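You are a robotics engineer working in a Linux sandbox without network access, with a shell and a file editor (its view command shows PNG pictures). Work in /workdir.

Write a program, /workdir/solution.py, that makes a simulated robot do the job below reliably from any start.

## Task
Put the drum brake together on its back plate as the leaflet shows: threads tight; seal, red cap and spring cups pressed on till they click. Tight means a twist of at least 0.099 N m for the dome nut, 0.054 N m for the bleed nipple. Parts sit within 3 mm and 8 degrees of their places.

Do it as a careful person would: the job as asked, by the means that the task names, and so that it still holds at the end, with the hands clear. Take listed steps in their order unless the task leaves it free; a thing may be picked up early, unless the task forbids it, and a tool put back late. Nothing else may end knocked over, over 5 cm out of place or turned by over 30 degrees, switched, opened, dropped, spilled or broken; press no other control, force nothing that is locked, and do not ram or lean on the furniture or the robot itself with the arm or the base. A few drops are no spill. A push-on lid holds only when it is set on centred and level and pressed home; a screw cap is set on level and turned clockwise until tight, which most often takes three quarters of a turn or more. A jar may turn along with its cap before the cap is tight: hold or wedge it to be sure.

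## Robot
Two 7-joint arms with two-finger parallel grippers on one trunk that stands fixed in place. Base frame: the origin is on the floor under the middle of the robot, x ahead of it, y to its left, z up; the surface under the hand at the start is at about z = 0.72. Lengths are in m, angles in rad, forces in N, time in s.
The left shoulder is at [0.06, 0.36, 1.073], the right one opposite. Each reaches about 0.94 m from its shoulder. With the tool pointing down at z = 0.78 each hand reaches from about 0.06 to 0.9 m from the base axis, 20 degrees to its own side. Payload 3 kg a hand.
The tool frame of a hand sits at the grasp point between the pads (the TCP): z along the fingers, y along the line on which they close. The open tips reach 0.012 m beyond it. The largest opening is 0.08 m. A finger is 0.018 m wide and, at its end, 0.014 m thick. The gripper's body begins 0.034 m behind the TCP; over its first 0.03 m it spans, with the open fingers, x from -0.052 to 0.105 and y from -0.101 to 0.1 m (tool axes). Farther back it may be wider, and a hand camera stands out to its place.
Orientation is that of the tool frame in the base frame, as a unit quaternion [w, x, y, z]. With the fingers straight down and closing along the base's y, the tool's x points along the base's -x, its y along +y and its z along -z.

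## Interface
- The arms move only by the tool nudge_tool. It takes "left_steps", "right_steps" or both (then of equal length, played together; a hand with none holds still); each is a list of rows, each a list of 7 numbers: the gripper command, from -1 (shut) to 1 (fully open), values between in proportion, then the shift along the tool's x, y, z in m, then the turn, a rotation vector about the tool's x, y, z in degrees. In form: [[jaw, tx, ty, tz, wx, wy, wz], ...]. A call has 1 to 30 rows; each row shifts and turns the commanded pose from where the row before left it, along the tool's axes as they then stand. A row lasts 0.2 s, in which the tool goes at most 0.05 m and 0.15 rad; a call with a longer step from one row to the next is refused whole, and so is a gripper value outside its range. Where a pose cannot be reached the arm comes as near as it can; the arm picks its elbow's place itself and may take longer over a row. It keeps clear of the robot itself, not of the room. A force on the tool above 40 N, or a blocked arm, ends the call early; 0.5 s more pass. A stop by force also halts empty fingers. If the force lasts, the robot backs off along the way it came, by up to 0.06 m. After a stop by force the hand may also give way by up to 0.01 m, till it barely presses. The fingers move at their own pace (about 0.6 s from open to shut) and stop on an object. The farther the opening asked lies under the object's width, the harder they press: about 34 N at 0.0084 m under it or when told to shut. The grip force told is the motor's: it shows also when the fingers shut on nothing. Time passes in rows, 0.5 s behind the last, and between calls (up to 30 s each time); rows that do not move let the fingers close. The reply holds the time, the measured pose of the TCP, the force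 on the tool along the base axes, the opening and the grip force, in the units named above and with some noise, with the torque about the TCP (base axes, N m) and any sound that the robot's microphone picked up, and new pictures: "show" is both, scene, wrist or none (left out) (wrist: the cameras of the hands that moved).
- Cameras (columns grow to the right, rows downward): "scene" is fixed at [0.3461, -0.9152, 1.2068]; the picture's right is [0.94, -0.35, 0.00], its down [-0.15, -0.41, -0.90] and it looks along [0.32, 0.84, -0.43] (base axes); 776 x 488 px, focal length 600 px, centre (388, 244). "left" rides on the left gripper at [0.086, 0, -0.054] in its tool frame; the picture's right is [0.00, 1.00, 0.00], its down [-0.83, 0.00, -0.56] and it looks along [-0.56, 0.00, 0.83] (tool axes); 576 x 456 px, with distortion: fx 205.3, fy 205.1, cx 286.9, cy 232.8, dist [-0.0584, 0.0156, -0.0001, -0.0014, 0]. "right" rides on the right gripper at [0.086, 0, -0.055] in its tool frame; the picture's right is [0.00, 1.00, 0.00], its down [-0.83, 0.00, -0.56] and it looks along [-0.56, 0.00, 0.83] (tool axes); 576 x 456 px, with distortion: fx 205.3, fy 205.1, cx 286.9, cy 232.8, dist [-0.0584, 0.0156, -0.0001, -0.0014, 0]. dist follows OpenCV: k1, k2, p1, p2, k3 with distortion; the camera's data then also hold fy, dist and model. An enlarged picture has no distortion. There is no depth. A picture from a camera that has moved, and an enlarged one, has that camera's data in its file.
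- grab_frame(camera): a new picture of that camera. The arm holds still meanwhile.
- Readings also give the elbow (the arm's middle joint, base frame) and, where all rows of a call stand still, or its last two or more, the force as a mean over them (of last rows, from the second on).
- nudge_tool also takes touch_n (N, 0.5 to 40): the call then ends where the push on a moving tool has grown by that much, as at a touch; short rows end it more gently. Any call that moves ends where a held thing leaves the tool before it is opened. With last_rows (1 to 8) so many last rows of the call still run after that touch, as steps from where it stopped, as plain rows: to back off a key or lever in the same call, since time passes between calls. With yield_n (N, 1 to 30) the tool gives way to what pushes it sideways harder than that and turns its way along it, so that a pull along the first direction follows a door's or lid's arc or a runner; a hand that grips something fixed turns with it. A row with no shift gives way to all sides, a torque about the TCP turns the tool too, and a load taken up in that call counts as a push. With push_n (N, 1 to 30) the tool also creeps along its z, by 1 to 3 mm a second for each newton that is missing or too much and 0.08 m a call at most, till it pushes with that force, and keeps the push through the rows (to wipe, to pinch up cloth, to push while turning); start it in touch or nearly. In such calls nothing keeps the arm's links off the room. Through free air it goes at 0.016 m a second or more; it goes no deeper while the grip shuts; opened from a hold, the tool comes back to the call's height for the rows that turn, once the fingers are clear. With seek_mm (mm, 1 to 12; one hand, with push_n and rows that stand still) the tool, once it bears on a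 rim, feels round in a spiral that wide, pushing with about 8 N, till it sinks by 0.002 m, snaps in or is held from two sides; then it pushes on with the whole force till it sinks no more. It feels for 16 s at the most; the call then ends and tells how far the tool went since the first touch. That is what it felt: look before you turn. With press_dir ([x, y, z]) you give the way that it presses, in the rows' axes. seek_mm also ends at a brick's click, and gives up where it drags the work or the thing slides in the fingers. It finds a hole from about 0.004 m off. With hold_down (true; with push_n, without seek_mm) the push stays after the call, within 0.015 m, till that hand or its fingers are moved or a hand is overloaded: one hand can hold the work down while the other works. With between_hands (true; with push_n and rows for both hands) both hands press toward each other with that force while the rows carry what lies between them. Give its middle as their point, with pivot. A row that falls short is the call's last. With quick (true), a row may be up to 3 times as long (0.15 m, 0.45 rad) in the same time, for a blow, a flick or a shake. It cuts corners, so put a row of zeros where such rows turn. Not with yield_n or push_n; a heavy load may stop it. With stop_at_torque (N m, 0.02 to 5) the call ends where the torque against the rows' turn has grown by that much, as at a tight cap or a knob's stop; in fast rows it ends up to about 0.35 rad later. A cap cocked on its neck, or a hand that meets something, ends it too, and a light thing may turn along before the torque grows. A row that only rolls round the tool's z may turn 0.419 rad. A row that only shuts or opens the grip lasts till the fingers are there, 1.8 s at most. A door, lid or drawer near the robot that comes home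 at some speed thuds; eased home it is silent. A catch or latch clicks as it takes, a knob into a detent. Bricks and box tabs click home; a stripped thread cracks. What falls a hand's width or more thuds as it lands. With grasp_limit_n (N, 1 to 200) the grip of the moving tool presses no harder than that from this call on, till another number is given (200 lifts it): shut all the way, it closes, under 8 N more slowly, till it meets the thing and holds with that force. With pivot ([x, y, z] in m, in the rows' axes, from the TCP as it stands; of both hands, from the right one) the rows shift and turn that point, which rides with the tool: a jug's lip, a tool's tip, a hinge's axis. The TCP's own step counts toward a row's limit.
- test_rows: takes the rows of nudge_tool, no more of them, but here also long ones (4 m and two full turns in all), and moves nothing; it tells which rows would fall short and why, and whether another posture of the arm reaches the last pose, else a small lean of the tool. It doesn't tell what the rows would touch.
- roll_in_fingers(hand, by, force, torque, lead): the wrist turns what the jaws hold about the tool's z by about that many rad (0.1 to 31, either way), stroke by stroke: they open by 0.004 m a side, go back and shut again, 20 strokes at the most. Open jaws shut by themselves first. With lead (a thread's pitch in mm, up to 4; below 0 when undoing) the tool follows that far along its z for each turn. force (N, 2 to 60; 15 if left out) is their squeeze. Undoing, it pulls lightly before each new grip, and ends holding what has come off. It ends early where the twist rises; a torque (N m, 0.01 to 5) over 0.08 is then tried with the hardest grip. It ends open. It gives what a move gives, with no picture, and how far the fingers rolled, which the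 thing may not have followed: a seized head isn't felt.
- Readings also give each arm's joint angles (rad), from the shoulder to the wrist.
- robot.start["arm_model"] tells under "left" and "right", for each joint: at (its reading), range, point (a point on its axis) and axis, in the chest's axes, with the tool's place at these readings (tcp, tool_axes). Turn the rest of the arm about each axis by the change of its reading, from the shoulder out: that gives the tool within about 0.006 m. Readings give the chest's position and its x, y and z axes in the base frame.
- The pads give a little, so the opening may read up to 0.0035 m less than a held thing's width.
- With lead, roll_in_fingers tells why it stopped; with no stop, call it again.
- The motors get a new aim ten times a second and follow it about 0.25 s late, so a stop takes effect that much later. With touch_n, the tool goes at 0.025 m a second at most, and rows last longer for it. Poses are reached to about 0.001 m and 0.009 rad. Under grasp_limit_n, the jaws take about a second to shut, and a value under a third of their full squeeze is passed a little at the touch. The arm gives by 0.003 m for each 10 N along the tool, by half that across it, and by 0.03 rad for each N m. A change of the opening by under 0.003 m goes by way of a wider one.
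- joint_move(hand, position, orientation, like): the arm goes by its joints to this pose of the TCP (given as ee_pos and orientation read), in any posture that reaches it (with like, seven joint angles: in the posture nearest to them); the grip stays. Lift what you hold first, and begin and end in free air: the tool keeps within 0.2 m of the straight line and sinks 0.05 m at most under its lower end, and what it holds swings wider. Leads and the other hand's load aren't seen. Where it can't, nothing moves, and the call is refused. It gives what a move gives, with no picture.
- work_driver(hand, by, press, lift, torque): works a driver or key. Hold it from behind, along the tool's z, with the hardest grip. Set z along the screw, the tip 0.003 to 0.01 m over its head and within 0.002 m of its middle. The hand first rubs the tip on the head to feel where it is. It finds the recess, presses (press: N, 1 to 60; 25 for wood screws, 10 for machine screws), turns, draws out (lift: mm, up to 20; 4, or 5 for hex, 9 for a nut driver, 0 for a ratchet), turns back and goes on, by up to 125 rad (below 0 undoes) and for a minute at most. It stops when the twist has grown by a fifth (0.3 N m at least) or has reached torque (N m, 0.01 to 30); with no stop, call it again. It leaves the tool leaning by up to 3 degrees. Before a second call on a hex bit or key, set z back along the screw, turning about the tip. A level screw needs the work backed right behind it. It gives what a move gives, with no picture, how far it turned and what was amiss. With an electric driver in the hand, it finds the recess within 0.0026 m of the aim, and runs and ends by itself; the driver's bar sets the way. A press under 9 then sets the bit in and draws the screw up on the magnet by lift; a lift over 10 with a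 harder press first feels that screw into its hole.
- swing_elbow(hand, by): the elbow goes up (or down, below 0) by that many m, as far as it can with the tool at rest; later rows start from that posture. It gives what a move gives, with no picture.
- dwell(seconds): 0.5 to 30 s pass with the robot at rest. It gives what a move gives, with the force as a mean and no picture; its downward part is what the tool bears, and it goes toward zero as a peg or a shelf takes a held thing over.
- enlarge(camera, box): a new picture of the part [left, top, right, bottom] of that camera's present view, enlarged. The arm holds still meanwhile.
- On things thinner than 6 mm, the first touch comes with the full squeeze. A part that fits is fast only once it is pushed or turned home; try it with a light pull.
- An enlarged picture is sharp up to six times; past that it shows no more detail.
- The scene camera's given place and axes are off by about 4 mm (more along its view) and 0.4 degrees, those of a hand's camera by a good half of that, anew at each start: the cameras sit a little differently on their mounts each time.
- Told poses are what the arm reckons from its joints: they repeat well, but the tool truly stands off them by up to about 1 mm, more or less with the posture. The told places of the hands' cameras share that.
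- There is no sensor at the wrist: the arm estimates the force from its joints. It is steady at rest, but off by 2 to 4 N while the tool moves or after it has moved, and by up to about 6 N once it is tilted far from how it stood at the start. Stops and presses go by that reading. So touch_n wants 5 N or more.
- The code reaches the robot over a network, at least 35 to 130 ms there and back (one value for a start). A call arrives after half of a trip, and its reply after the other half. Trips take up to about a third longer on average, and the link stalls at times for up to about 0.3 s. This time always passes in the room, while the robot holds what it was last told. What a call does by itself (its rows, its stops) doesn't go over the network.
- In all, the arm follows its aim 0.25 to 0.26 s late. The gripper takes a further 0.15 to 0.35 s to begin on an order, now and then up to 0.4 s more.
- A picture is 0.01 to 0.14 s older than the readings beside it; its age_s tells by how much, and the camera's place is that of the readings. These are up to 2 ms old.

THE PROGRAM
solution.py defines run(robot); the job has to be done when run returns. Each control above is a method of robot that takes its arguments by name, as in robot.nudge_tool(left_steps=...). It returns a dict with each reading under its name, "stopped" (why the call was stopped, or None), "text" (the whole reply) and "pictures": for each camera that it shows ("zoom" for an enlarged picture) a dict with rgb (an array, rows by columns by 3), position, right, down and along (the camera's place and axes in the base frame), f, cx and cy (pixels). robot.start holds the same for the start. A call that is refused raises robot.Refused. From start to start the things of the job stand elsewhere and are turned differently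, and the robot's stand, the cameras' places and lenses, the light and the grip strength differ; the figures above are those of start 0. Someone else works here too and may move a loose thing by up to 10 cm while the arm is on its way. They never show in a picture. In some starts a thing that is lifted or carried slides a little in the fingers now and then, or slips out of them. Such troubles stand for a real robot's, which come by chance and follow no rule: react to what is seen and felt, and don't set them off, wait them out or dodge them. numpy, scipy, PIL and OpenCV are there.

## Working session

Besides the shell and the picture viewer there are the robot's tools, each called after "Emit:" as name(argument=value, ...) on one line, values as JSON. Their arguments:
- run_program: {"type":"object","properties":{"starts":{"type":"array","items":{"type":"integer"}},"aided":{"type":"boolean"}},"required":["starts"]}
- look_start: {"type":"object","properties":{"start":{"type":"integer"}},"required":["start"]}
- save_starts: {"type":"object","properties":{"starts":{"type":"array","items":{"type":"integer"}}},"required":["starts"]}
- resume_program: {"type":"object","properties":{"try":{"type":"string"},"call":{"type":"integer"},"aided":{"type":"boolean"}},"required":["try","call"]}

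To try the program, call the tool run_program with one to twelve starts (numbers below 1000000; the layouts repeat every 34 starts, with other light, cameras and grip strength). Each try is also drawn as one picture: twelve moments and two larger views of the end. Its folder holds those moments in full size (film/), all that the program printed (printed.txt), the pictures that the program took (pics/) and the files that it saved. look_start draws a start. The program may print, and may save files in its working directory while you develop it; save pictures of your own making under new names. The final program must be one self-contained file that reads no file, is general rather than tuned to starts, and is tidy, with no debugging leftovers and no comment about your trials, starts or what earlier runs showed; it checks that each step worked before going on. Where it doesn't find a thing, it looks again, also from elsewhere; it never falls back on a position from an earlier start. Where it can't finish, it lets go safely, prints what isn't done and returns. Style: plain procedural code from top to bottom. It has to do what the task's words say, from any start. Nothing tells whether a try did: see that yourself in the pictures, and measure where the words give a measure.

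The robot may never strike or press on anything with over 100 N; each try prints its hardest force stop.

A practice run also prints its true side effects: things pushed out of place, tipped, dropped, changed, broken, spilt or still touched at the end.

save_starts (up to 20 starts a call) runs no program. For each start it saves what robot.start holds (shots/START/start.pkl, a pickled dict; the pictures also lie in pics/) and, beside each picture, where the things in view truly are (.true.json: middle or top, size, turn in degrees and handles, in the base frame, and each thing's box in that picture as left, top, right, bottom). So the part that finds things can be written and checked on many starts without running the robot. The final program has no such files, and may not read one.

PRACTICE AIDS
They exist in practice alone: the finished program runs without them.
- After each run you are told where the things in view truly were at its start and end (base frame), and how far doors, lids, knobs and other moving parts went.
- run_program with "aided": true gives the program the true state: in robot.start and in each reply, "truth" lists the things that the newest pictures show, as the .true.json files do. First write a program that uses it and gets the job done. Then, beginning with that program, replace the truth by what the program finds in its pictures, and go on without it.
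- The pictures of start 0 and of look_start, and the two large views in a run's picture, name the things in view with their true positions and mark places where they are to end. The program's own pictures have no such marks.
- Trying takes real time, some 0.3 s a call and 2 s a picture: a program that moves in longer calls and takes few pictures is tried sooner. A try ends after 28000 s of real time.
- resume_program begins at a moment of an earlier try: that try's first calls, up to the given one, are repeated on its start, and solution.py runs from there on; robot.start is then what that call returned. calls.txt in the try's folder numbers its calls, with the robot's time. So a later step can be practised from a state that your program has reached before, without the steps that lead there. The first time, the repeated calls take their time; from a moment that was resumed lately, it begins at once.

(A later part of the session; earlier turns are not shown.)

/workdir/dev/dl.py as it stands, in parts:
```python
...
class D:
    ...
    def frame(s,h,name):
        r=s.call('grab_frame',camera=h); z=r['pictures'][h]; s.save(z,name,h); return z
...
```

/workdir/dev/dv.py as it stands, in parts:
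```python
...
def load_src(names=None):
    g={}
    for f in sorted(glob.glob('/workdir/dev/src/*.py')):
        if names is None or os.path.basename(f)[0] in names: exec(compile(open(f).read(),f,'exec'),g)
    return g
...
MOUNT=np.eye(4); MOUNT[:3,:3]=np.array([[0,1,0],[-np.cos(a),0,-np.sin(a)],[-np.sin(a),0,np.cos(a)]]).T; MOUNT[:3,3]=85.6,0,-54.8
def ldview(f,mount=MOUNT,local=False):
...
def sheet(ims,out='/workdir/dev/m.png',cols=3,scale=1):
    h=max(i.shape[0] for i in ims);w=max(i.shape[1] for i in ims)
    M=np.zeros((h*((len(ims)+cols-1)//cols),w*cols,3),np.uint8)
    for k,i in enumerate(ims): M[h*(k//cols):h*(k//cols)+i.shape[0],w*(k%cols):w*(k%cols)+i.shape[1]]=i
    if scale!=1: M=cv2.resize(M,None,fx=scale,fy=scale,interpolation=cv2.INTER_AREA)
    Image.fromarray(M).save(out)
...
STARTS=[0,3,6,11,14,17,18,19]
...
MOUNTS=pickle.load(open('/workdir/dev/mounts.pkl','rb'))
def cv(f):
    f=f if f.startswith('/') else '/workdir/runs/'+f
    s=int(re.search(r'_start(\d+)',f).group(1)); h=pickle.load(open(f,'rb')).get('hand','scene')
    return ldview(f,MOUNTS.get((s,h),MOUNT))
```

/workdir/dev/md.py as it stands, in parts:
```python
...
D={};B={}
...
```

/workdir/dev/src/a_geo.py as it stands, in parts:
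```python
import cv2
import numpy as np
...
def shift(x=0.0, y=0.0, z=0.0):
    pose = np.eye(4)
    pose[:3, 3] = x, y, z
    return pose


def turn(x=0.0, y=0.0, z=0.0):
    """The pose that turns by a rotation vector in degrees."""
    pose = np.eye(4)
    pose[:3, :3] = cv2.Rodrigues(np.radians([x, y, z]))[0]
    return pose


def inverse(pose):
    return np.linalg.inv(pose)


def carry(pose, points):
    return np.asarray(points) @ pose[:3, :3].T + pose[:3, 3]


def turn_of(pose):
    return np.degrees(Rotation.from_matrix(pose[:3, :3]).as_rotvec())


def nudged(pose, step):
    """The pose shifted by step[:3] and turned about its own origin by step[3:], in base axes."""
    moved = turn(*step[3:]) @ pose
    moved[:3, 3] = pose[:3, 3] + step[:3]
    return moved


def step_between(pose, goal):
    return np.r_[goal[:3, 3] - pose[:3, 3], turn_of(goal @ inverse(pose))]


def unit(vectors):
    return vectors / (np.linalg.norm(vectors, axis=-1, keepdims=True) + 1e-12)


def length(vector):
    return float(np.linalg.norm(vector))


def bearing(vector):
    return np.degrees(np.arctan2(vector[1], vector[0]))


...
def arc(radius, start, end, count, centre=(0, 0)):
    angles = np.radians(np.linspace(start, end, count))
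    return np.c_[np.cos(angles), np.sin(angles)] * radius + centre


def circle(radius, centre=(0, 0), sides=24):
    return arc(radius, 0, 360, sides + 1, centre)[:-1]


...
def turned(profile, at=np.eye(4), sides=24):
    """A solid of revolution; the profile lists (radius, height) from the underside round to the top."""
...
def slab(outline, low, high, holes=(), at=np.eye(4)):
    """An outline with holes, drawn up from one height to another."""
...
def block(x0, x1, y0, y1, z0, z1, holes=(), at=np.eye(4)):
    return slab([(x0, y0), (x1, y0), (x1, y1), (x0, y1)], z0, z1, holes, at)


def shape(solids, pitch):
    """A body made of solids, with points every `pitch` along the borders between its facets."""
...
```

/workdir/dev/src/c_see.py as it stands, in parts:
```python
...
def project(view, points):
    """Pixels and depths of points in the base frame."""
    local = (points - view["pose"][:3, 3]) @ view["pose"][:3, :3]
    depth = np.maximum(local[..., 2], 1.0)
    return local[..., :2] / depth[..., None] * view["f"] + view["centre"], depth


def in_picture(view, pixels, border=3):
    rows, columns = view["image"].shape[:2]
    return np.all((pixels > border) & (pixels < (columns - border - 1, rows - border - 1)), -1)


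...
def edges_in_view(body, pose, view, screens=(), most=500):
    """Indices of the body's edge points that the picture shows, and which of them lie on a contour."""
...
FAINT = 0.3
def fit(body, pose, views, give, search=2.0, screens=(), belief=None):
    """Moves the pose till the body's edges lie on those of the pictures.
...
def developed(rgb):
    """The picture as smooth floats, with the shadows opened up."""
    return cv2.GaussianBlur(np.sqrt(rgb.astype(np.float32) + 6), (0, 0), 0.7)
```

View /workdir/dev/m.png

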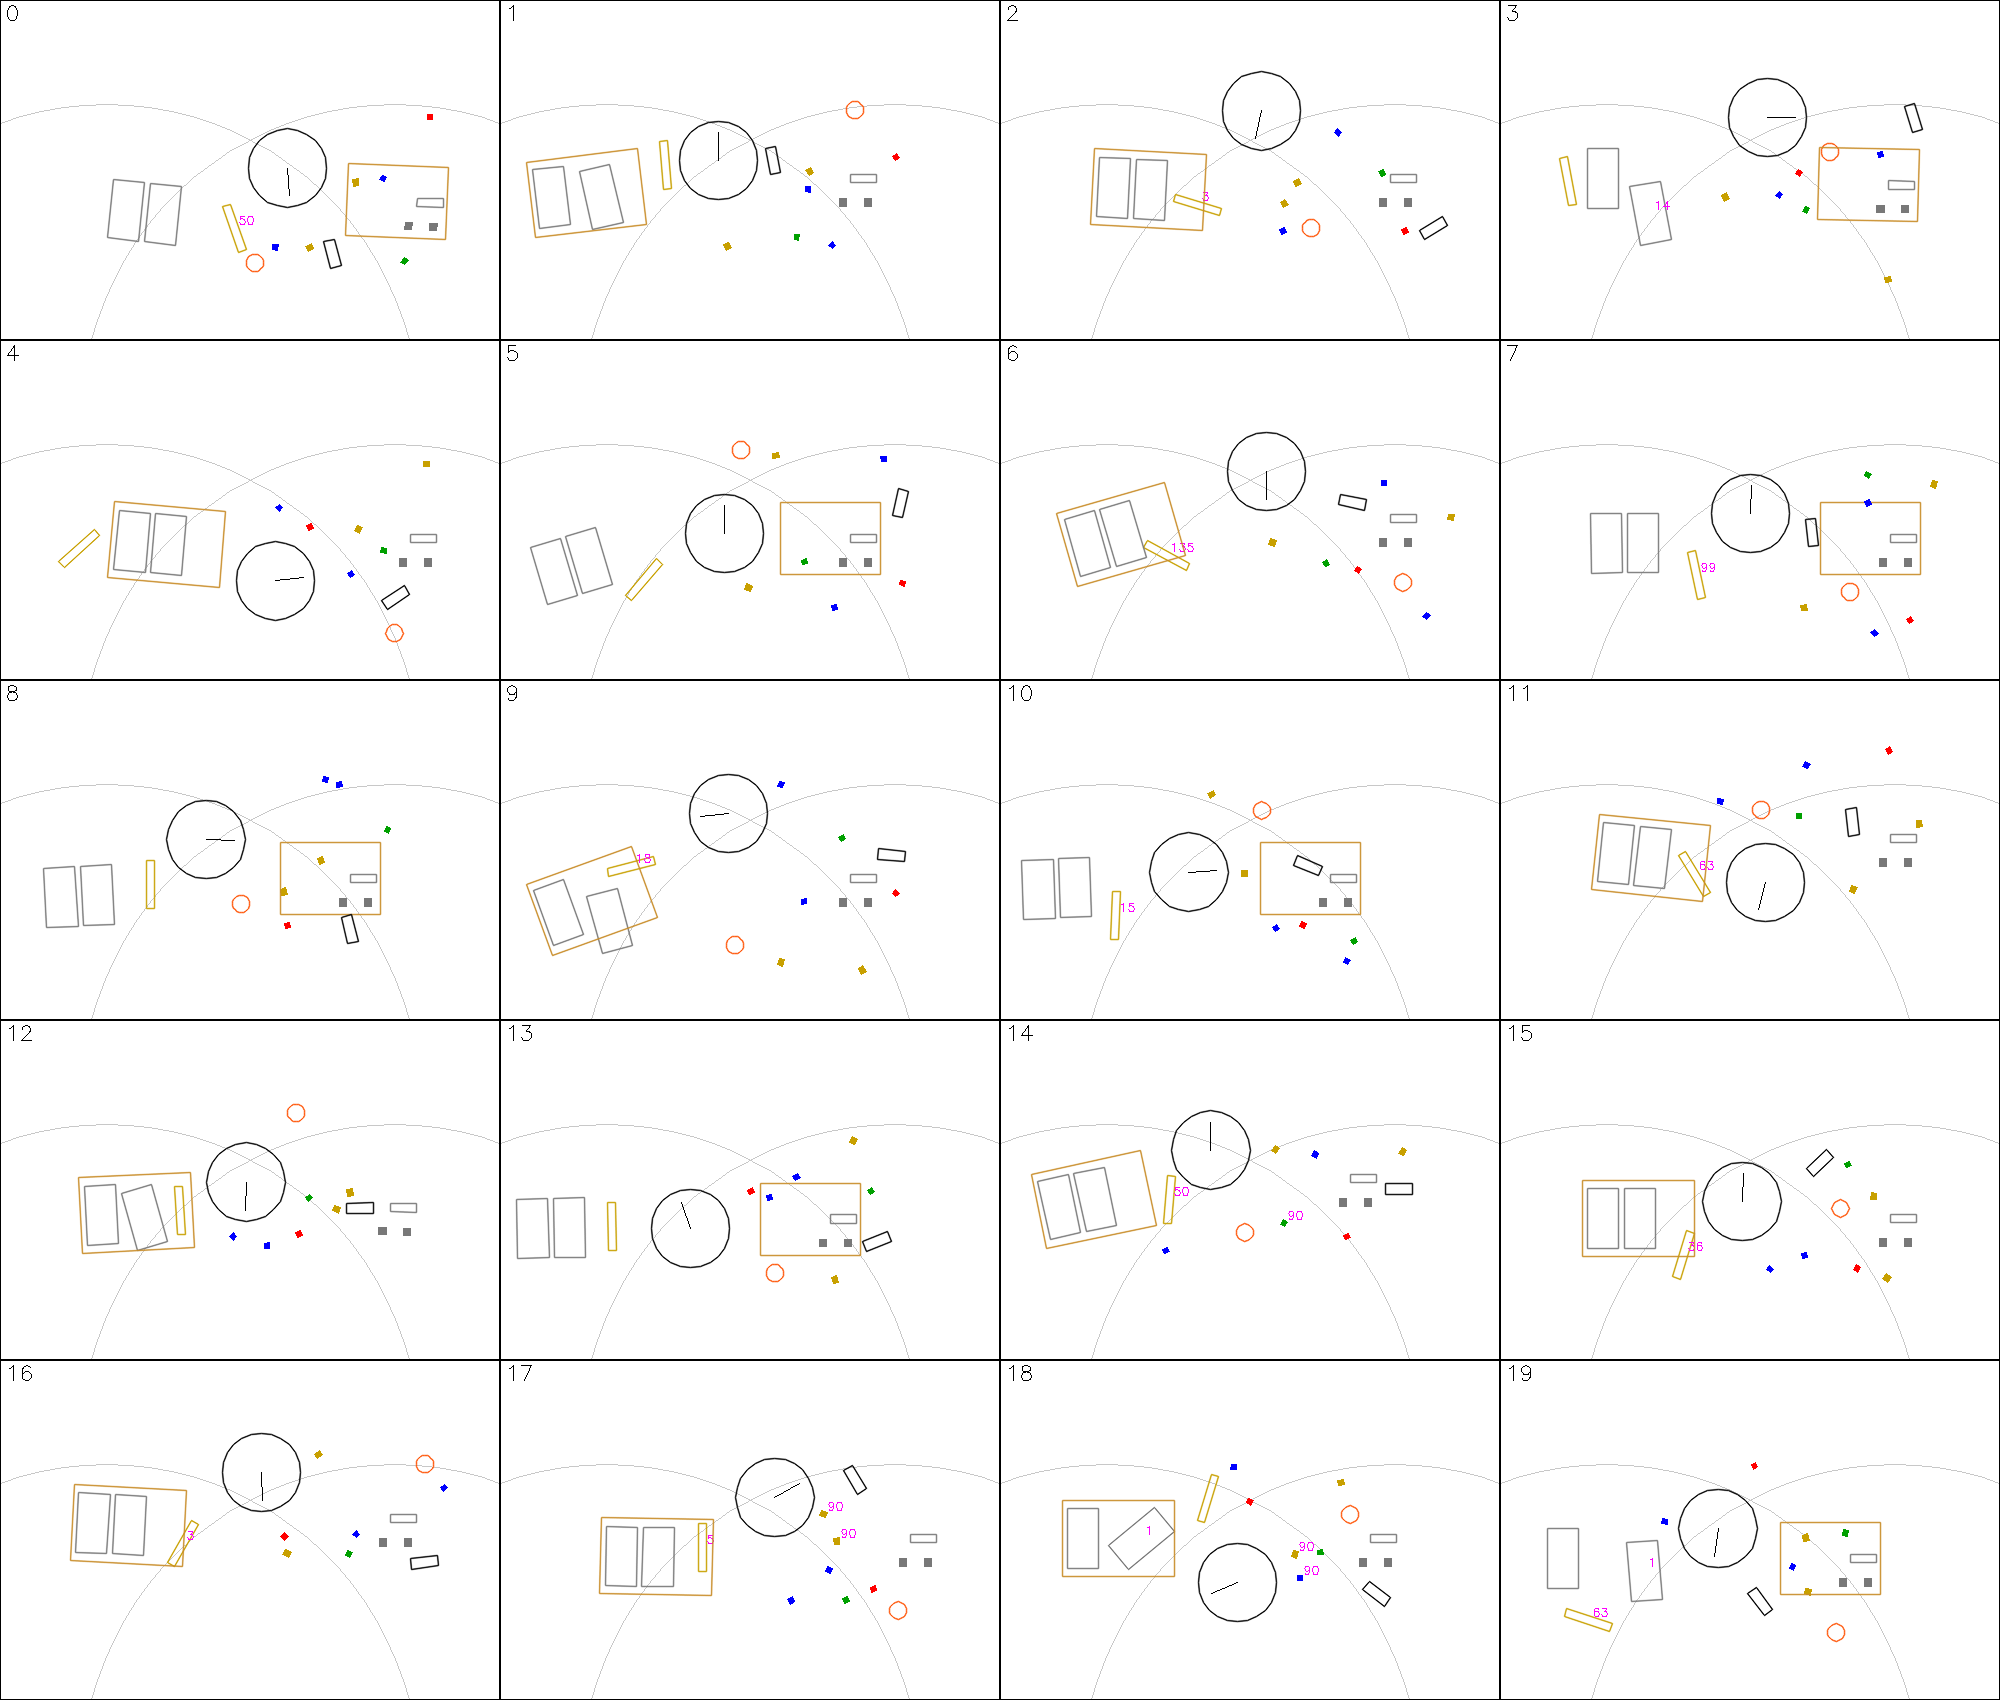

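```bash
cd /workdir/dev; ls ../runs/010_start*/cu_*board*_0.pkl; cat > t10.py <<'EOF'
from dv import *
def ortho(v,P,W,H,sc=3):
    xs,ys=np.meshgrid((np.arange(W*sc)+.5)/sc-W/2,H/2-(np.arange(H*sc)+.5)/sc)
    px,_=project(v,carry(P,np.dstack([xs,ys,0*xs])))
    im=cv2.remap(v['rgb'],px.astype(np.float32),None,cv2.INTER_LINEAR); im=(255*(im/255)**.7).astype(np.uint8)
    for x in range(-140,141,20): cv2.line(im,(int((x+W/2)*sc),0),(int((x+W/2)*sc),H*sc),(0,0,255),1); cv2.putText(im,str(x),(int((x+W/2)*sc)+2,12),0,.4,(255,255,255))
    for y in range(-100,101,20): cv2.line(im,(0,int((H/2-y)*sc)),(W*sc,int((H/2-y)*sc)),(0,0,255),1); cv2.putText(im,str(y),(2,int((H/2-y)*sc)-2),0,.4,(255,255,255))
    return im
ims=[]
for f,zs in ((glob.glob('../runs/010_start0/cu_springboard*_0.pkl')[0],(729,739)),(glob.glob('../runs/010_start14/cu_shoeboard*_0.pkl')[0],(729,743))):
    t,_=pickle.load(open(f[:-3]+'truth','rb')); print(t)
    for z in zs: ims.append(ortho(cv(os.path.abspath(f)),shift(t['centre'][0]*1e3,t['centre'][1]*1e3,z)@turn(z=t['yaw']),300,210))
sheet(ims,cols=2)
EOF
python3 t10.py
```

```text
../runs/010_start0/cu_springboard_15_0.pkl
../runs/010_start11/cu_shoeboard_15_0.pkl
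../runs/010_start14/cu_shoeboard_15_0.pkl
../runs/010_start17/cu_shoeboard_15_0.pkl
../runs/010_start18/cu_shoeboard_15_0.pkl
../runs/010_start19/cu_springboard_15_0.pkl
../runs/010_start3/cu_springboard_15_0.pkl
../runs/010_start6/cu_shoeboard_15_0.pkl
{'name': 'spring board', 'centre': [0.597, -0.366, 0.729], 'size': [0.25, 0.18, 0.019], 'yaw': -92.0, 'tilt': 0, 'foot_top_z': [0.72, 0.739]}
{'name': 'shoe board', 'centre': [0.652, 0.392, 0.731], 'size': [0.28, 0.19, 0.023], 'yaw': -78.0, 'tilt': 0, 'foot_top_z': [0.72, 0.743]}
```

View /workdir/dev/m.png

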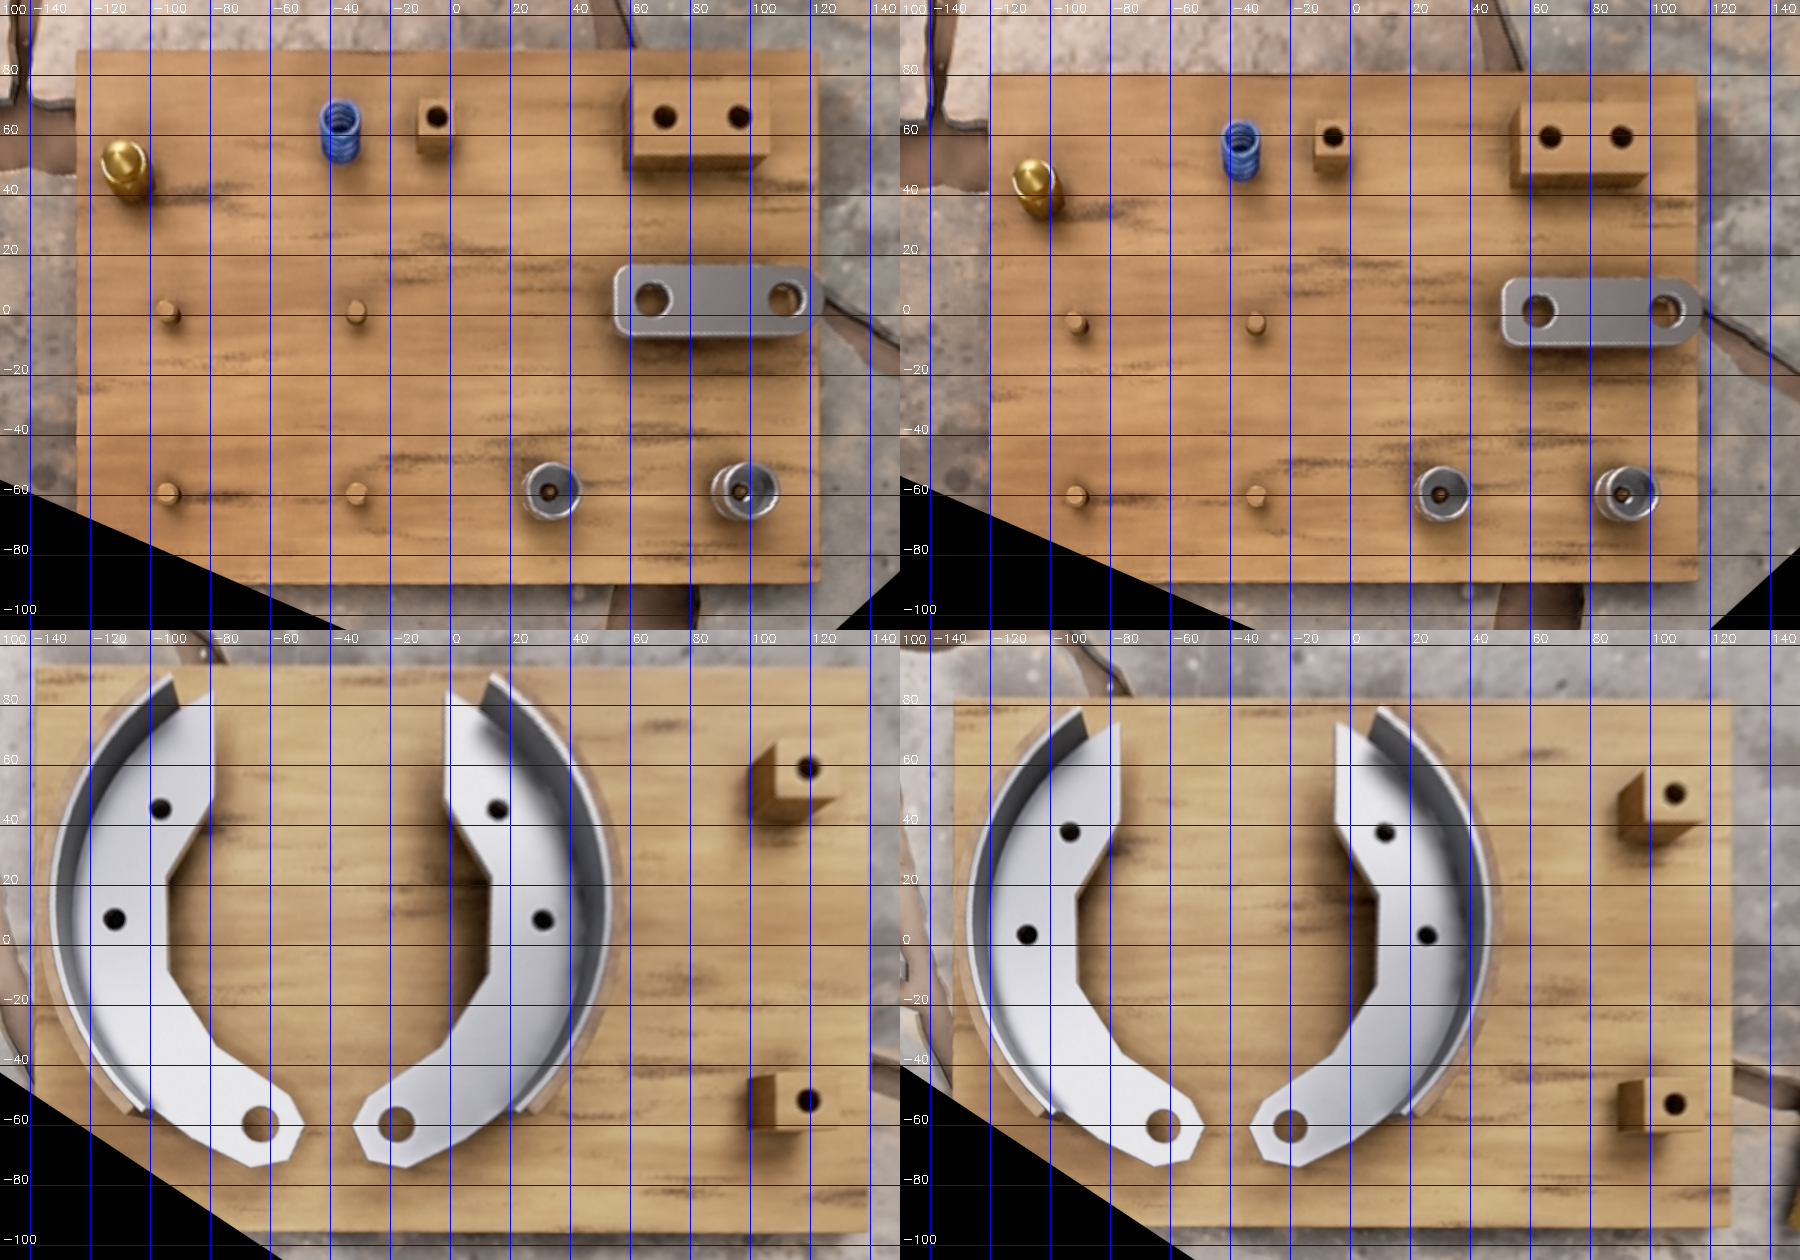

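```bash
cd /workdir/dev
cat > src/b_models.py <<'EOF'
# ---------------------------------------------------------------- the parts

TABLE = 720.0
DOWN = turn(y=180)
TIP = 12.0
STUDS = [(-21, -63), (21, -63)]
PINS = [(-66, 0), (66, 0)]
BOARD_TOP, PLATE_FLOOR, PLATE_RADIUS = 9.0, 21.0, 98.0

PLATE = shape([
    turned([(97.9, 17.2), (97.9, 26.8), (94, 26.8), (94, 17.2)], sides=36),
    slab(circle(96, sides=36), 17.2, PLATE_FLOOR, [circle(3.5, (x, 64)) for x in (-12, 12)]),
    turned([(30, 21), (30, 30.1), (29.1, 31), (22.9, 31), (22, 30.1), (22, 25.6), (12, 25.6), (12, 21)], sides=32),
    *[turned([(2.4, 21), (2.4, 57.3), (1.7, 58)], shift(*pin), 16) for pin in PINS],
    *[turned([(7.9, 21), (7.9, 33.6), (4.8, 33.6), (4.8, 40), (4, 41), (4, 47), (3.2, 47.8)], shift(*stud))
      for stud in STUDS]], 1.0)

SPRING_BOARD = shape([
    block(-124, 124, -89, 89, 0, BOARD_TOP), block(57, 101, 49, 71, 9, 19), block(-11, 1, 53.5, 65.5, 9, 19),
    block(59, 107, -2, 6, 9, 19),
    *[turned([(3.3, 9), (3.3, 14)], shift(x, y), 12) for x in (-93, -31) for y in (0, -59)],
    *[turned([(4.5, 9), (4.5, 15)], shift(x, -59), 12) for x in (31, 93)]], 2.0)

SHOE_BOARD = shape([block(-139, 139, -94.5, 94.5, 0, BOARD_TOP),
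                    *[block(99, 117, y - 9, y + 9, 9, 23, [circle(3.4, (108, y))]) for y in (-52, 52)]], 2.0)

SEAL = shape([turned([(20.9, -6), (21.7, -5.2), (21.7, 5.2), (20.9, 6), (18.7, 6), (17.9, 5.2), (17.9, 0.6),
                      (12.9, 0.5), (12.9, -5.3), (13.2, -6)], sides=32)], 0.8)

BARREL_END = [(12.9, 21.7), (11.9, 21.7), (11.9, 26), (7.9, 31), (5, 31), (5, 34)]
CYLINDER = shape([
    turned([(r, -z) for r, z in BARREL_END[::-1]] + BARREL_END, shift(z=3) @ turn(y=90)),
    turned([(8, 3), (8, 21.2), (7.2, 22), (4.1, 22), (3.3, 21.2), (3.3, 8)]),
    block(-19.6, 19.6, -10.8, 10.8, -13.7, -2),
    *[turned([(2, -22), (2.8, -21.2), (2.8, -13.7)], shift(x), 16) for x in (-12, 12)]], 0.7)

NIPPLE = shape([turned([(2.4, -11.5), (3, -10.9), (3, -5.8)]), slab(circle(6.95, sides=6), -5.8, 1.6),
                turned([(5.8, 1), (5.8, 2.5), (3.5, 2.5), (3.5, 10.5), (2.5, 11.5)])], 0.35)

CAP = shape([turned([(6.05, -7), (6.4, -6.65), (6.4, 5), (4.1, 7)])], 0.35)

NUT = shape([slab(circle(8.15, sides=6), -8.5, 0.8),
             turned([(6.8, 0.4), (6.8, 1.9), (6.27, 1.9), (5.55, 4.8), (3.2, 7), (0.2, 8.5)])], 0.35)

SPRING = shape([turned([*arc(0.92, -90, 0, 5, (5.64, -6)), *arc(0.92, 0, 180, 9, (5.64, 6)),
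                        *arc(0.92, 180, 270, 5, (5.64, -6))])], 0.35)

CUP = shape([turned([(8.65, -4), (9, -3.65), (9, 3.65), (8.65, 4), (7.9, 4), (7.55, 3.65), (7.55, -1.8),
                     (3.3, -1.8), (2.7, -2.4), (2.7, -4)])], 0.4)

LINK = shape([slab([*arc(9.85, -90, 0, 6, (22.85, -1.05)), *arc(9.85, 0, 90, 6, (22.85, 1.05)),
                    *arc(5.2, 90, 180, 6, (-27.45, 5.7)), *arc(5.2, 180, 270, 6, (-27.45, -5.7))],
                   -1.9, 1.9, [circle(5.68, (x, 0)) for x in (-21, 21)])], 0.6)

SHOE_HUB = shift(-46, 3)
SHOE = shape([
    slab([(41.5, -67.5), (23.9, -76.3), (12.3, -73.9), (7.5, -63.1), (12.3, -54.2), (35, -38.8), (49.8, -16.1),
          (50.7, 13), (36.1, 38.2), (36.2, 70.4), *arc(80, 54.8, -48.1, 14)],
         -2, 2, [circle(5.75, STUDS[1]), circle(3.43, PINS[1]), circle(3.43, (52.1, 34.1))], SHOE_HUB),
    slab([*arc(79.43, -48.1, 54.8, 20), *arc(81.05, 54.8, -48.1, 20)], -14.75, 14.75, at=SHOE_HUB),
    slab([*arc(81.05, -46, 52.7, 20), *arc(84.97, 52.7, -46, 20)], -14.6, 14.6, at=SHOE_HUB)], 1.0)

STRUT = shape([turned([(5, -43.7), (5, 43.7)], turn(y=90)), turned([(9.8, -2.05), (9.8, 2.05)], turn(y=90)),
               *[block(41.3, 60, -5.8, 5.8, -4.8, -1.7, at=turn(z=end)) for end in (0, 180)],
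               *[turned([(2.2, -13), (2.9, -12.3), (2.9, -4.8)], shift(x), 16) for x in (-52.1, 52.1)]], 0.7)


def finger_solids(at):
    """One finger, with the face of its pad at y = 0."""
    side = [(8.8, -5.5), *arc(4.4, 0, 90, 5, (4.4, 7.5)), *arc(4.4, 90, 180, 5, (-4.4, 7.5)), (-8.8, -5.5)]
    shank = [(7.62, 0), (15.47, 0), (25.43, -17), (17.7, -17)]
    return [slab(side, -9.37, 0, at=at @ turn(x=90)), slab(side, -14.26, -9.37, at=at @ turn(x=90)),
            *[slab(shank, low, high, at=at @ shift(8.8 * s, 0, -5.7) @ turn(y=-4.5 * s) @ turn(z=90) @ turn(x=90))
              for s, low, high in ((1, -12, 0), (-1, 0, 12))]]


FINGER = shape(finger_solids(np.eye(4)), 0.8)
OPEN_FINGERS = shape([solid for side in (0, 180) for solid in finger_solids(turn(z=side) @ shift(y=39.85))], 0.4)

# The hand behind the fingertips, with some room around it: x, y and z ranges in the tool frame.
HAND_BOXES = np.array([(-26, 26, -106, 106, -62, -30), (-36, 36, -108, 108, -110, -62),
                       (-56, -30, -30, 30, -105, -56), (78, 98, -18, 18, -70, -43), (70, 112, -18, 18, -95, -56),
                       (-65, 85, -65, 65, -260, -95)], float).reshape(-1, 3, 2)


def pinch(x=0.0, y=0.0, z=0.0, yaw=0.0):
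    """A place to grip from above; the jaws close along y once it is turned by the yaw."""
    return shift(x, y, z) @ turn(z=yaw) @ DOWN


def spins(count):
    return [turn(z=angle) for angle in np.arange(count) * 360 / count]


def kind(name, body, twins, grips, seats, entry, finish):
    """What is known about a kind of part.

    twins: turns that leave it the same. grips: (pinch, width, depths of the tips past it, cost).
    seats: its places in the plate's frame. entry: how far above the seat it meets its mate.
    """
    return SimpleNamespace(name=name, body=body, twins=twins, grips=grips, seats=seats, entry=entry, finish=finish)


RIM_GRIPS = [(SHOE_HUB @ turn(z=angle) @ turn(x=side) @ pinch(82.2, 0, 9, yaw), 5.6, [5.5], abs(angle + 10) / 25)
             for angle in (-14, -24, 14) for side in (0, 180) for yaw in (90, 270)]

STEPS = [
    kind("hub seal", SEAL, spins(24), [(pinch(z=3.5), 43.4, [3], 0)], [shift(z=31.6)], 5.4, "click"),
    kind("wheel cylinder", CYLINDER, spins(2), [(pinch(z=3), 26, [7], 0), (pinch(z=3, yaw=90), 68, [6], 3)],
         [shift(0, 64, 34.7)], 8.3, "rest"),
    kind("bleed nipple", NIPPLE, spins(6), [(pinch(z=-1.5), 12, [3.5], 0), (pinch(z=-1.5, yaw=30), 14, [3.5], 3)],
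         [shift(0, 64, 62.5)], 5.7, "screw"),
    kind("dust cap", CAP, spins(24), [(pinch(), 12.8, [5, 3.5], 0)], [shift(0, 64, 72)], 9, "click"),
    kind("brake shoe", SHOE, spins(1), RIM_GRIPS,
         [shift(z=35.8) @ turn(y=side) @ inverse(SHOE_HUB) for side in (0, 180)], 24.2, "rest"),
    kind("anchor link", LINK, [np.eye(4), turn(x=180)], [(pinch(yaw=yaw), 22, [4, 1.2], 0) for yaw in (0, 180)],
         [shift(0, -63, 39.8)], 10, "rest"),
    kind("dome nut", NUT, spins(6), [(pinch(z=-3.5), 14, [3.5], 0), (pinch(z=-3.5, yaw=30), 16.3, [3.5], 3)],
         [shift(*stud, 50.3) for stud in STUDS], 6, "screw"),
    kind("adjuster strut", STRUT, spins(2), [(pinch(yaw=90), 4, [-5.5], 0)], [shift(0, 34.1, 42.6)], 8.2, "rest"),
    kind("steady spring", SPRING, [spin @ turn(y=end) for spin in spins(24) for end in (0, 180)],
         [(pinch(z=1), 13, [4], 0)], [shift(*pin, 44.8) for pin in PINS], 20.2, "rest"),
    kind("spring cup", CUP, spins(24), [(pinch(), 18, [3], 0)], [shift(*pin, 56) for pin in PINS], 6, "click")]

EOF
sed -i 's/^import cv2$/from types import SimpleNamespace\n\nimport cv2/' src/a_geo.py
cat > src/d_arm.py <<'EOF'
# ---------------------------------------------------------------- arms and cameras

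HANDS = ("left", "right")
SIDE = {"left": 1, "right": -1}
STRETCH = 719.0
CAMERA = shift(85.6, 0, -54.8) @ turn(y=-34.21) @ turn(z=90)


class Setback(Exception):
    """A step did not go as meant."""


def order(job, control, **arguments):
    reply = getattr(job.robot, control)(**arguments)
    job.now.update(reply)
    return reply


def tool(job, hand):
    pose = shift(*np.multiply(job.now[hand + "_ee_pos"], 1000))
    pose[:3, :3] = Rotation.from_quat(np.roll(job.now[hand + "_orientation"], -1)).as_matrix()
    return pose


def opening(job, hand):
    return 1000 * job.now[hand + "_grip_width"]


def from_shoulder(hand, pose):
    return pose[:3, 3] - (60, 360 * SIDE[hand], 1073)


def slack(hand, pose):
    """How much farther the arm could stretch at this pose of the tool."""
    flange = from_shoulder(hand, pose) - 207 * pose[:3, 2]
    axial = flange @ pose[:3, 2]
    return STRETCH - np.hypot(length(flange - axial * pose[:3, 2]) - 88, axial)


def attitude(hand, pose):
    """Splits the tool's orientation into a heading, within the wrist's range, and a lean in its own axes."""
    up = pose[2, :3]
    lean = unit(np.array([up[1], -up[0], 0])) * -np.degrees(np.arccos(np.clip(-up[2], -1, 1)))
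    heading = bearing(-(pose @ turn(*-lean))[:3, 0])
    middle = bearing(from_shoulder(hand, pose)) - 45 * SIDE[hand]
    twist = (heading - middle + 180) % 360 - 180
    return middle + twist, lean, twist


def posed(position, heading, lean=(0, 0, 0)):
    return shift(*position) @ turn(z=heading) @ DOWN @ turn(*lean)


def follow(job, hand, path, **options):
    """Plays the tool through the poses, a row each, till they end or a call is stopped."""
    steps = [inverse(a) @ b for a, b in zip([tool(job, hand), *path], path)]
    rows = [[job.jaw[hand], *map(float, step[:3, 3] / 1000), *map(float, turn_of(step))] for step in steps]
    for first in range(0, len(rows), 30):
        reply = order(job, "nudge_tool", **{hand + "_steps": rows[first:first + 30]}, **options)
        if reply["stopped"] or length(tool(job, hand)[:3, 3] - path[min(first + 30, len(path)) - 1][:3, 3]) > 15:
            break
    return reply


def line(start, goal, pace):
    step = step_between(start, goal)
    count = int(max(length(step[:3]) / pace, length(step[3:]) / 7)) + 1
    return [nudged(start, step * k / count) for k in range(1, count + 1)]


def glide(job, hand, goal, pace=12, **options):
    return follow(job, hand, line(tool(job, hand), goal, pace), **options)


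def arrived(job, hand, goal, within=3):
    step = step_between(tool(job, hand), goal)
    return length(step[:3]) < within and length(step[3:]) < within


def hand_corners(width):
    tips = [(x, y, z) for x, z in ((4.4, 12), (7.5, 10.6), (8.8, 7.5)) for y in (width / 2, width / 2 + 14.3)]
    tips = np.concatenate([np.multiply(tips, (x, y, 1)) for x in (-1, 1) for y in (-1, 1)])
    boxes = [(x, y, z) for xs, ys, zs in HAND_BOXES for x in xs for y in ys for z in zs]
    return np.r_[tips, boxes]


def raised(job, hand, pose, height):
    """The pose, lifted if need be till the hand and what it holds are at that height."""
    points = hand_corners(opening(job, hand))
    if job.held and job.held.hand == hand:
        points = np.r_[points, carry(job.held.place, job.held.thing.body["points"])]
    return shift(z=max(0, height - carry(pose, points)[:, 2].min())) @ pose


def travel(job, hand, goal):
    """Takes the tool up over everything on the table, across, and down to the goal."""
    for other in HANDS:
        if other != hand and not arrived(job, other, parking(other), 30) and goal is not None and job.busy == other:
            job.busy = None
            travel(job, other, parking(other))
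    job.busy = hand
    height = 25 + max([TABLE + 60] + [points[:, 2].max() for points in clouds(job)])
    for attempt in range(3):
        here = tool(job, hand)
        start, end = raised(job, hand, here, height), raised(job, hand, goal, height)
        (heading, lean, _), (new_heading, new_lean, _) = attitude(hand, start), attitude(hand, end)
        swing = abs(new_heading - heading) + length(new_lean - lean)
        count = int(1.25 * max(length(end[:3, 3] - start[:3, 3]) / 40, swing / 8)) + 2
        speeds = np.minimum(np.minimum(np.arange(count), np.arange(count)[::-1]) + 1, 1 + count / 6)
        across = [posed(start[:3, 3] + (end - start)[:3, 3] * share, heading + (new_heading - heading) * share,
                        lean + (new_lean - lean) * share) for share in np.cumsum(speeds) / speeds.sum()]
        across = [raised(job, hand, pose, height) for pose in across]
        across = [pose for a, b in zip([start, *across], across) for pose in line(a, b, 45)]
        reply = follow(job, hand, line(here, start, 20) + across + line(end, goal, 20))
        if reply["stopped"]:
            raise Setback(f"the {hand} arm was stopped on its way: {reply['stopped']}")
        if arrived(job, hand, goal):
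            return
        if attempt == 1:
            glide(job, hand, raised(job, hand, tool(job, hand), height + 80))
            end = shift(z=80) @ end
            order(job, "joint_move", hand=hand, position=[float(v) for v in end[:3, 3] / 1000],
                  orientation=[float(v) for v in np.roll(Rotation.from_matrix(end[:3, :3]).as_quat(), 1)])
    raise Setback(f"the {hand} arm does not get there")


def parking(hand):
    return posed((380, 500 * SIDE[hand], 1000), 0)


def home_in(job, hand, goal, within=0.2):
    """Brings the tool exactly to the goal; the last bit is always downward, so that the joints settle alike."""
    for _ in range(6):
        error = step_between(tool(job, hand), goal)
        if length(error[:2]) < within and abs(error[2]) < 0.4 and length(error[3:]) < 2 * within:
            return
        above = shift(z=2) @ goal
        if follow(job, hand, line(tool(job, hand), above, 8) + line(above, goal, 1.1))["stopped"]:
            raise Setback(f"the {hand} hand was stopped: {job.now['stopped']}")


def set_jaws(job, hand, width):
    job.jaw[hand] = float(np.clip(width / 40 - 1, -1, 1))
    return order(job, "nudge_tool", **{hand + "_steps": [[job.jaw[hand], 0, 0, 0, 0, 0, 0]]})


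def look(job, hand, point, size):
    """An enlarged picture, about `size` high, round a point in the base frame."""
    lens = job.robot.start["pictures"][hand]
    rows, columns = lens["rgb"].shape[:2]
    local = carry(inverse(tool(job, hand) @ job.camera[hand]), point)
    depth = max(local[2], 20)
    corners = (local[:2] + np.array([[-1.0], [1.0]]) * size / 2 * np.array([columns / rows, 1])) / depth
    corners /= 1 + 0.035 * np.sum(np.square(corners.mean(0)))
    low, high = corners * lens["f"] + (lens["cx"], lens["cy"])
    half = np.clip((high - low) / 2, (columns / 12, rows / 12), (columns / 2, rows / 2))
    middle = np.clip((low + high) / 2, half, (columns, rows) - half)
    box = [int(v) for v in (*(middle - half), *(middle + half))]
    picture = order(job, "enlarge", camera=hand, box=box)["pictures"]["zoom"]
    here = tool(job, hand)
    fingers = [(FINGER, here @ turn(z=side) @ shift(y=opening(job, hand) / 2)) for side in (0, 180)]
    return dict(rgb=picture["rgb"], image=developed(picture["rgb"]), pose=here @ job.camera[hand], f=picture["f"],
                centre=np.array([picture["cx"], picture["cy"]]) - 0.5, screens=fingers)


def calibrate(job, hand):
    """Finds how the camera really sits on its mount, from where it sees the open fingers."""
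    here = tool(job, hand)
    views = [look(job, hand, carry(here, (0, y, 0)), 42) for y in (47, -47)]
    for view in views:
        view.update(pose=job.camera[hand], screens=[])
    give = [5, 5, 5, 0.2, 0.2, 0.2]
    tries = [shift(0.53 * up - 0.85 * far, y, 0.85 * up + 0.53 * far)
             for far in range(-12, 13, 2) for y in np.arange(-5, 5.1, 0.7) for up in np.arange(-5, 5.1, 0.7)]
    fits = [fit(OPEN_FINGERS, pose, views, give, 1.0, belief=np.eye(4))
            for pose in likeliest(OPEN_FINGERS, tries, views, 0.5, 5)]
    pose, met = max(fits, key=lambda found: found[1])
    if met > 0.4:
        job.camera[hand] = inverse(pose) @ job.camera[hand]
    return met > 0.4

EOF
cat >> src/c_see.py <<'EOF'

def edge_field(image, blur):
    """Edges as vectors of twice their angle, so that both signs of contrast count alike."""
    across, down = (cv2.Sobel(image, cv2.CV_32F, *order, scale=1 / 8) for order in ((1, 0), (0, 1)))
    xx, yy, xy = (np.einsum("ijk,ijk->ij", a, b) for a, b in ((across, across), (down, down), (across, down)))
    return cv2.GaussianBlur(np.dstack([xx - yy, 2 * xy]) / (xx + yy + FAINT ** 2)[..., None], (0, 0), blur)


def doubled(normals):
    return np.stack([normals[..., 0] ** 2 - normals[..., 1] ** 2, 2 * normals[..., 0] * normals[..., 1]], -1)


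def likeliest(body, poses, views, blur, count, screens=()):
    """The few poses, out of many that look alike, whose edges agree best with the pictures."""
    poses = np.array(poses)
    middle = poses[len(poses) // 2]
    scores = np.zeros(len(poses))
    for view in views:
        seen, _ = edges_in_view(body, middle, view, [*screens, *view["screens"]], 120)
        field = edge_field(view["image"], max(blur * view["f"] / project(view, middle[:3, 3])[1], 0.8))
        points = body["points"][seen] @ poses[:, :3, :3].transpose(0, 2, 1) + poses[:, None, :3, 3]
        pixels = project(view, points)[0]
        along = unit(project(view, points + body["along"][seen] @ poses[:, :3, :3].transpose(0, 2, 1))[0] - pixels)
        column, row = np.clip(np.round(pixels), 0, np.array(field.shape[1::-1]) - 1).astype(int).transpose(2, 0, 1)
        scores -= np.sum(np.sum(field[row, column] * doubled(along), 2) * in_picture(view, pixels), 1)
    return list(poses[np.argsort(-scores)[:count]])

EOF
cat > t11.py <<'EOF'
from dv import *
g=load_src('abcd')
for h in ('left','right'):
  for yaw,l in ((10,(0,0,0)),(100,(0,20,0)),(-100,(10,-30,0))):
    P=g['posed']((600,0,800),yaw,l); print(h,g['attitude'](h,P),g['slack'](h,P))
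print(g['CAMERA']-MOUNT)
for s in STARTS:
  for h in ('left','right'):
    views=[ldview(f'../runs/010_start{s}/fing_{h}_{i}.pkl',local=True) for i in range(2)]
    t=time.time()
    tries = [shift(0.53 * up - 0.85 * far, y, 0.85 * up + 0.53 * far) for far in range(-12, 13, 2) for y in np.arange(-5, 5.1, 0.7) for up in np.arange(-5, 5.1, 0.7)]
    fits = [fit(OPEN_FINGERS, pose, views, [5,5,5,.2,.2,.2], 1.0, belief=np.eye(4)) for pose in likeliest(OPEN_FINGERS, tries, views, 0.5, 5)]
    P,m=max(fits,key=lambda r:r[1])
    print(s,h,np.array([f[1] for f in fits]),step_between(MOUNT@inverse(MOUNTS[s,h]),P),'%.1f'%(time.time()-t))
EOF
python3 t11.py
```

```text
left (np.float64(9.999999999999986), array([-0., -0., -0.]), np.float64(88.69006752597977)) 154.13175377500568
left (np.float64(99.99999999999999), array([-0., 20., -0.]), np.float64(178.69006752597977)) 193.7565068126222
left (np.float64(-100.00000000000001), array([ 10., -30.,  -0.]), np.float64(-21.30993247402023)) 151.30729808570152
right (np.float64(10.0), array([-0., -0., -0.]), np.float64(-68.69006752597979)) 154.13175377500568
right (np.float64(100.00000000000001), array([-0., 20., -0.]), np.float64(21.30993247402023)) 121.7797935959353
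right (np.float64(-99.99999999999999), array([ 10., -30.,  -0.]), np.float64(-178.69006752597977)) 47.225526500520346
[[0. 0. 0. 0.]
 [0. 0. 0. 0.]
 [0. 0. 0. 0.]
 [0. 0. 0. 0.]]
0 left [0.56 0.56 0.56 0.56 0.56] [ 0.01  0.   -0.01  0.01 -0.04  0.  ] 0.8
0 right [0.57 0.57 0.57 0.57 0.57] [ 0.    0.01 -0.    0.02 -0.04  0.02] 0.6
3 left [0.56 0.56 0.56 0.56 0.56] [ 0.   -0.   -0.   -0.   -0.05 -0.01] 0.6
3 right [0.58 0.58 0.58 0.58 0.25] [ 0.01  0.   -0.    0.   -0.04  0.  ] 0.6
6 left [0.61 0.61 0.61 0.61 0.61] [ 0.01  0.   -0.01 -0.   -0.04  0.  ] 0.7
6 right [0.57 0.57 0.57 0.57 0.57] [ 0.01  0.   -0.   -0.   -0.05  0.  ] 0.8
11 left [0.52 0.52 0.2  0.52 0.52] [ 0.01 -0.01 -0.01 -0.02 -0.03 -0.02] 0.7
11 right [0.56 0.56 0.56 0.56 0.56] [ 0.01 -0.   -0.01 -0.   -0.04 -0.  ] 0.5
14 left [0.6 0.6 0.6 0.6 0.6] [ 0.01 -0.01 -0.01  0.   -0.03 -0.01] 0.5
14 right [0.58 0.58 0.58 0.58 0.58] [ 0.01  0.01 -0.01  0.01 -0.03  0.02] 0.5
17 left [0.56 0.56 0.56 0.56 0.56] [ 0.01 -0.01 -0.   -0.   -0.04 -0.01] 0.5
17 right [0.6 0.6 0.6 0.6 0.6] [ 0.01  0.01 -0.01  0.02 -0.03  0.02] 0.5
18 left [0.61 0.61 0.61 0.62 0.61] [ 0.01 -0.   -0.01 -0.   -0.05 -0.  ] 0.6
18 right [0.58 0.58 0.58 0.24 0.58] [ 0.01  0.01 -0.01  0.01 -0.02  0.01] 0.7
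19 left [0.62 0.62 0.62 0.62 0.62] [ 0.   -0.   -0.   -0.01 -0.06 -0.01] 0.6
19 right [0.55 0.55 0.55 0.55 0.55] [ 0.01  0.    0.   -0.   -0.06  0.01] 0.7
```

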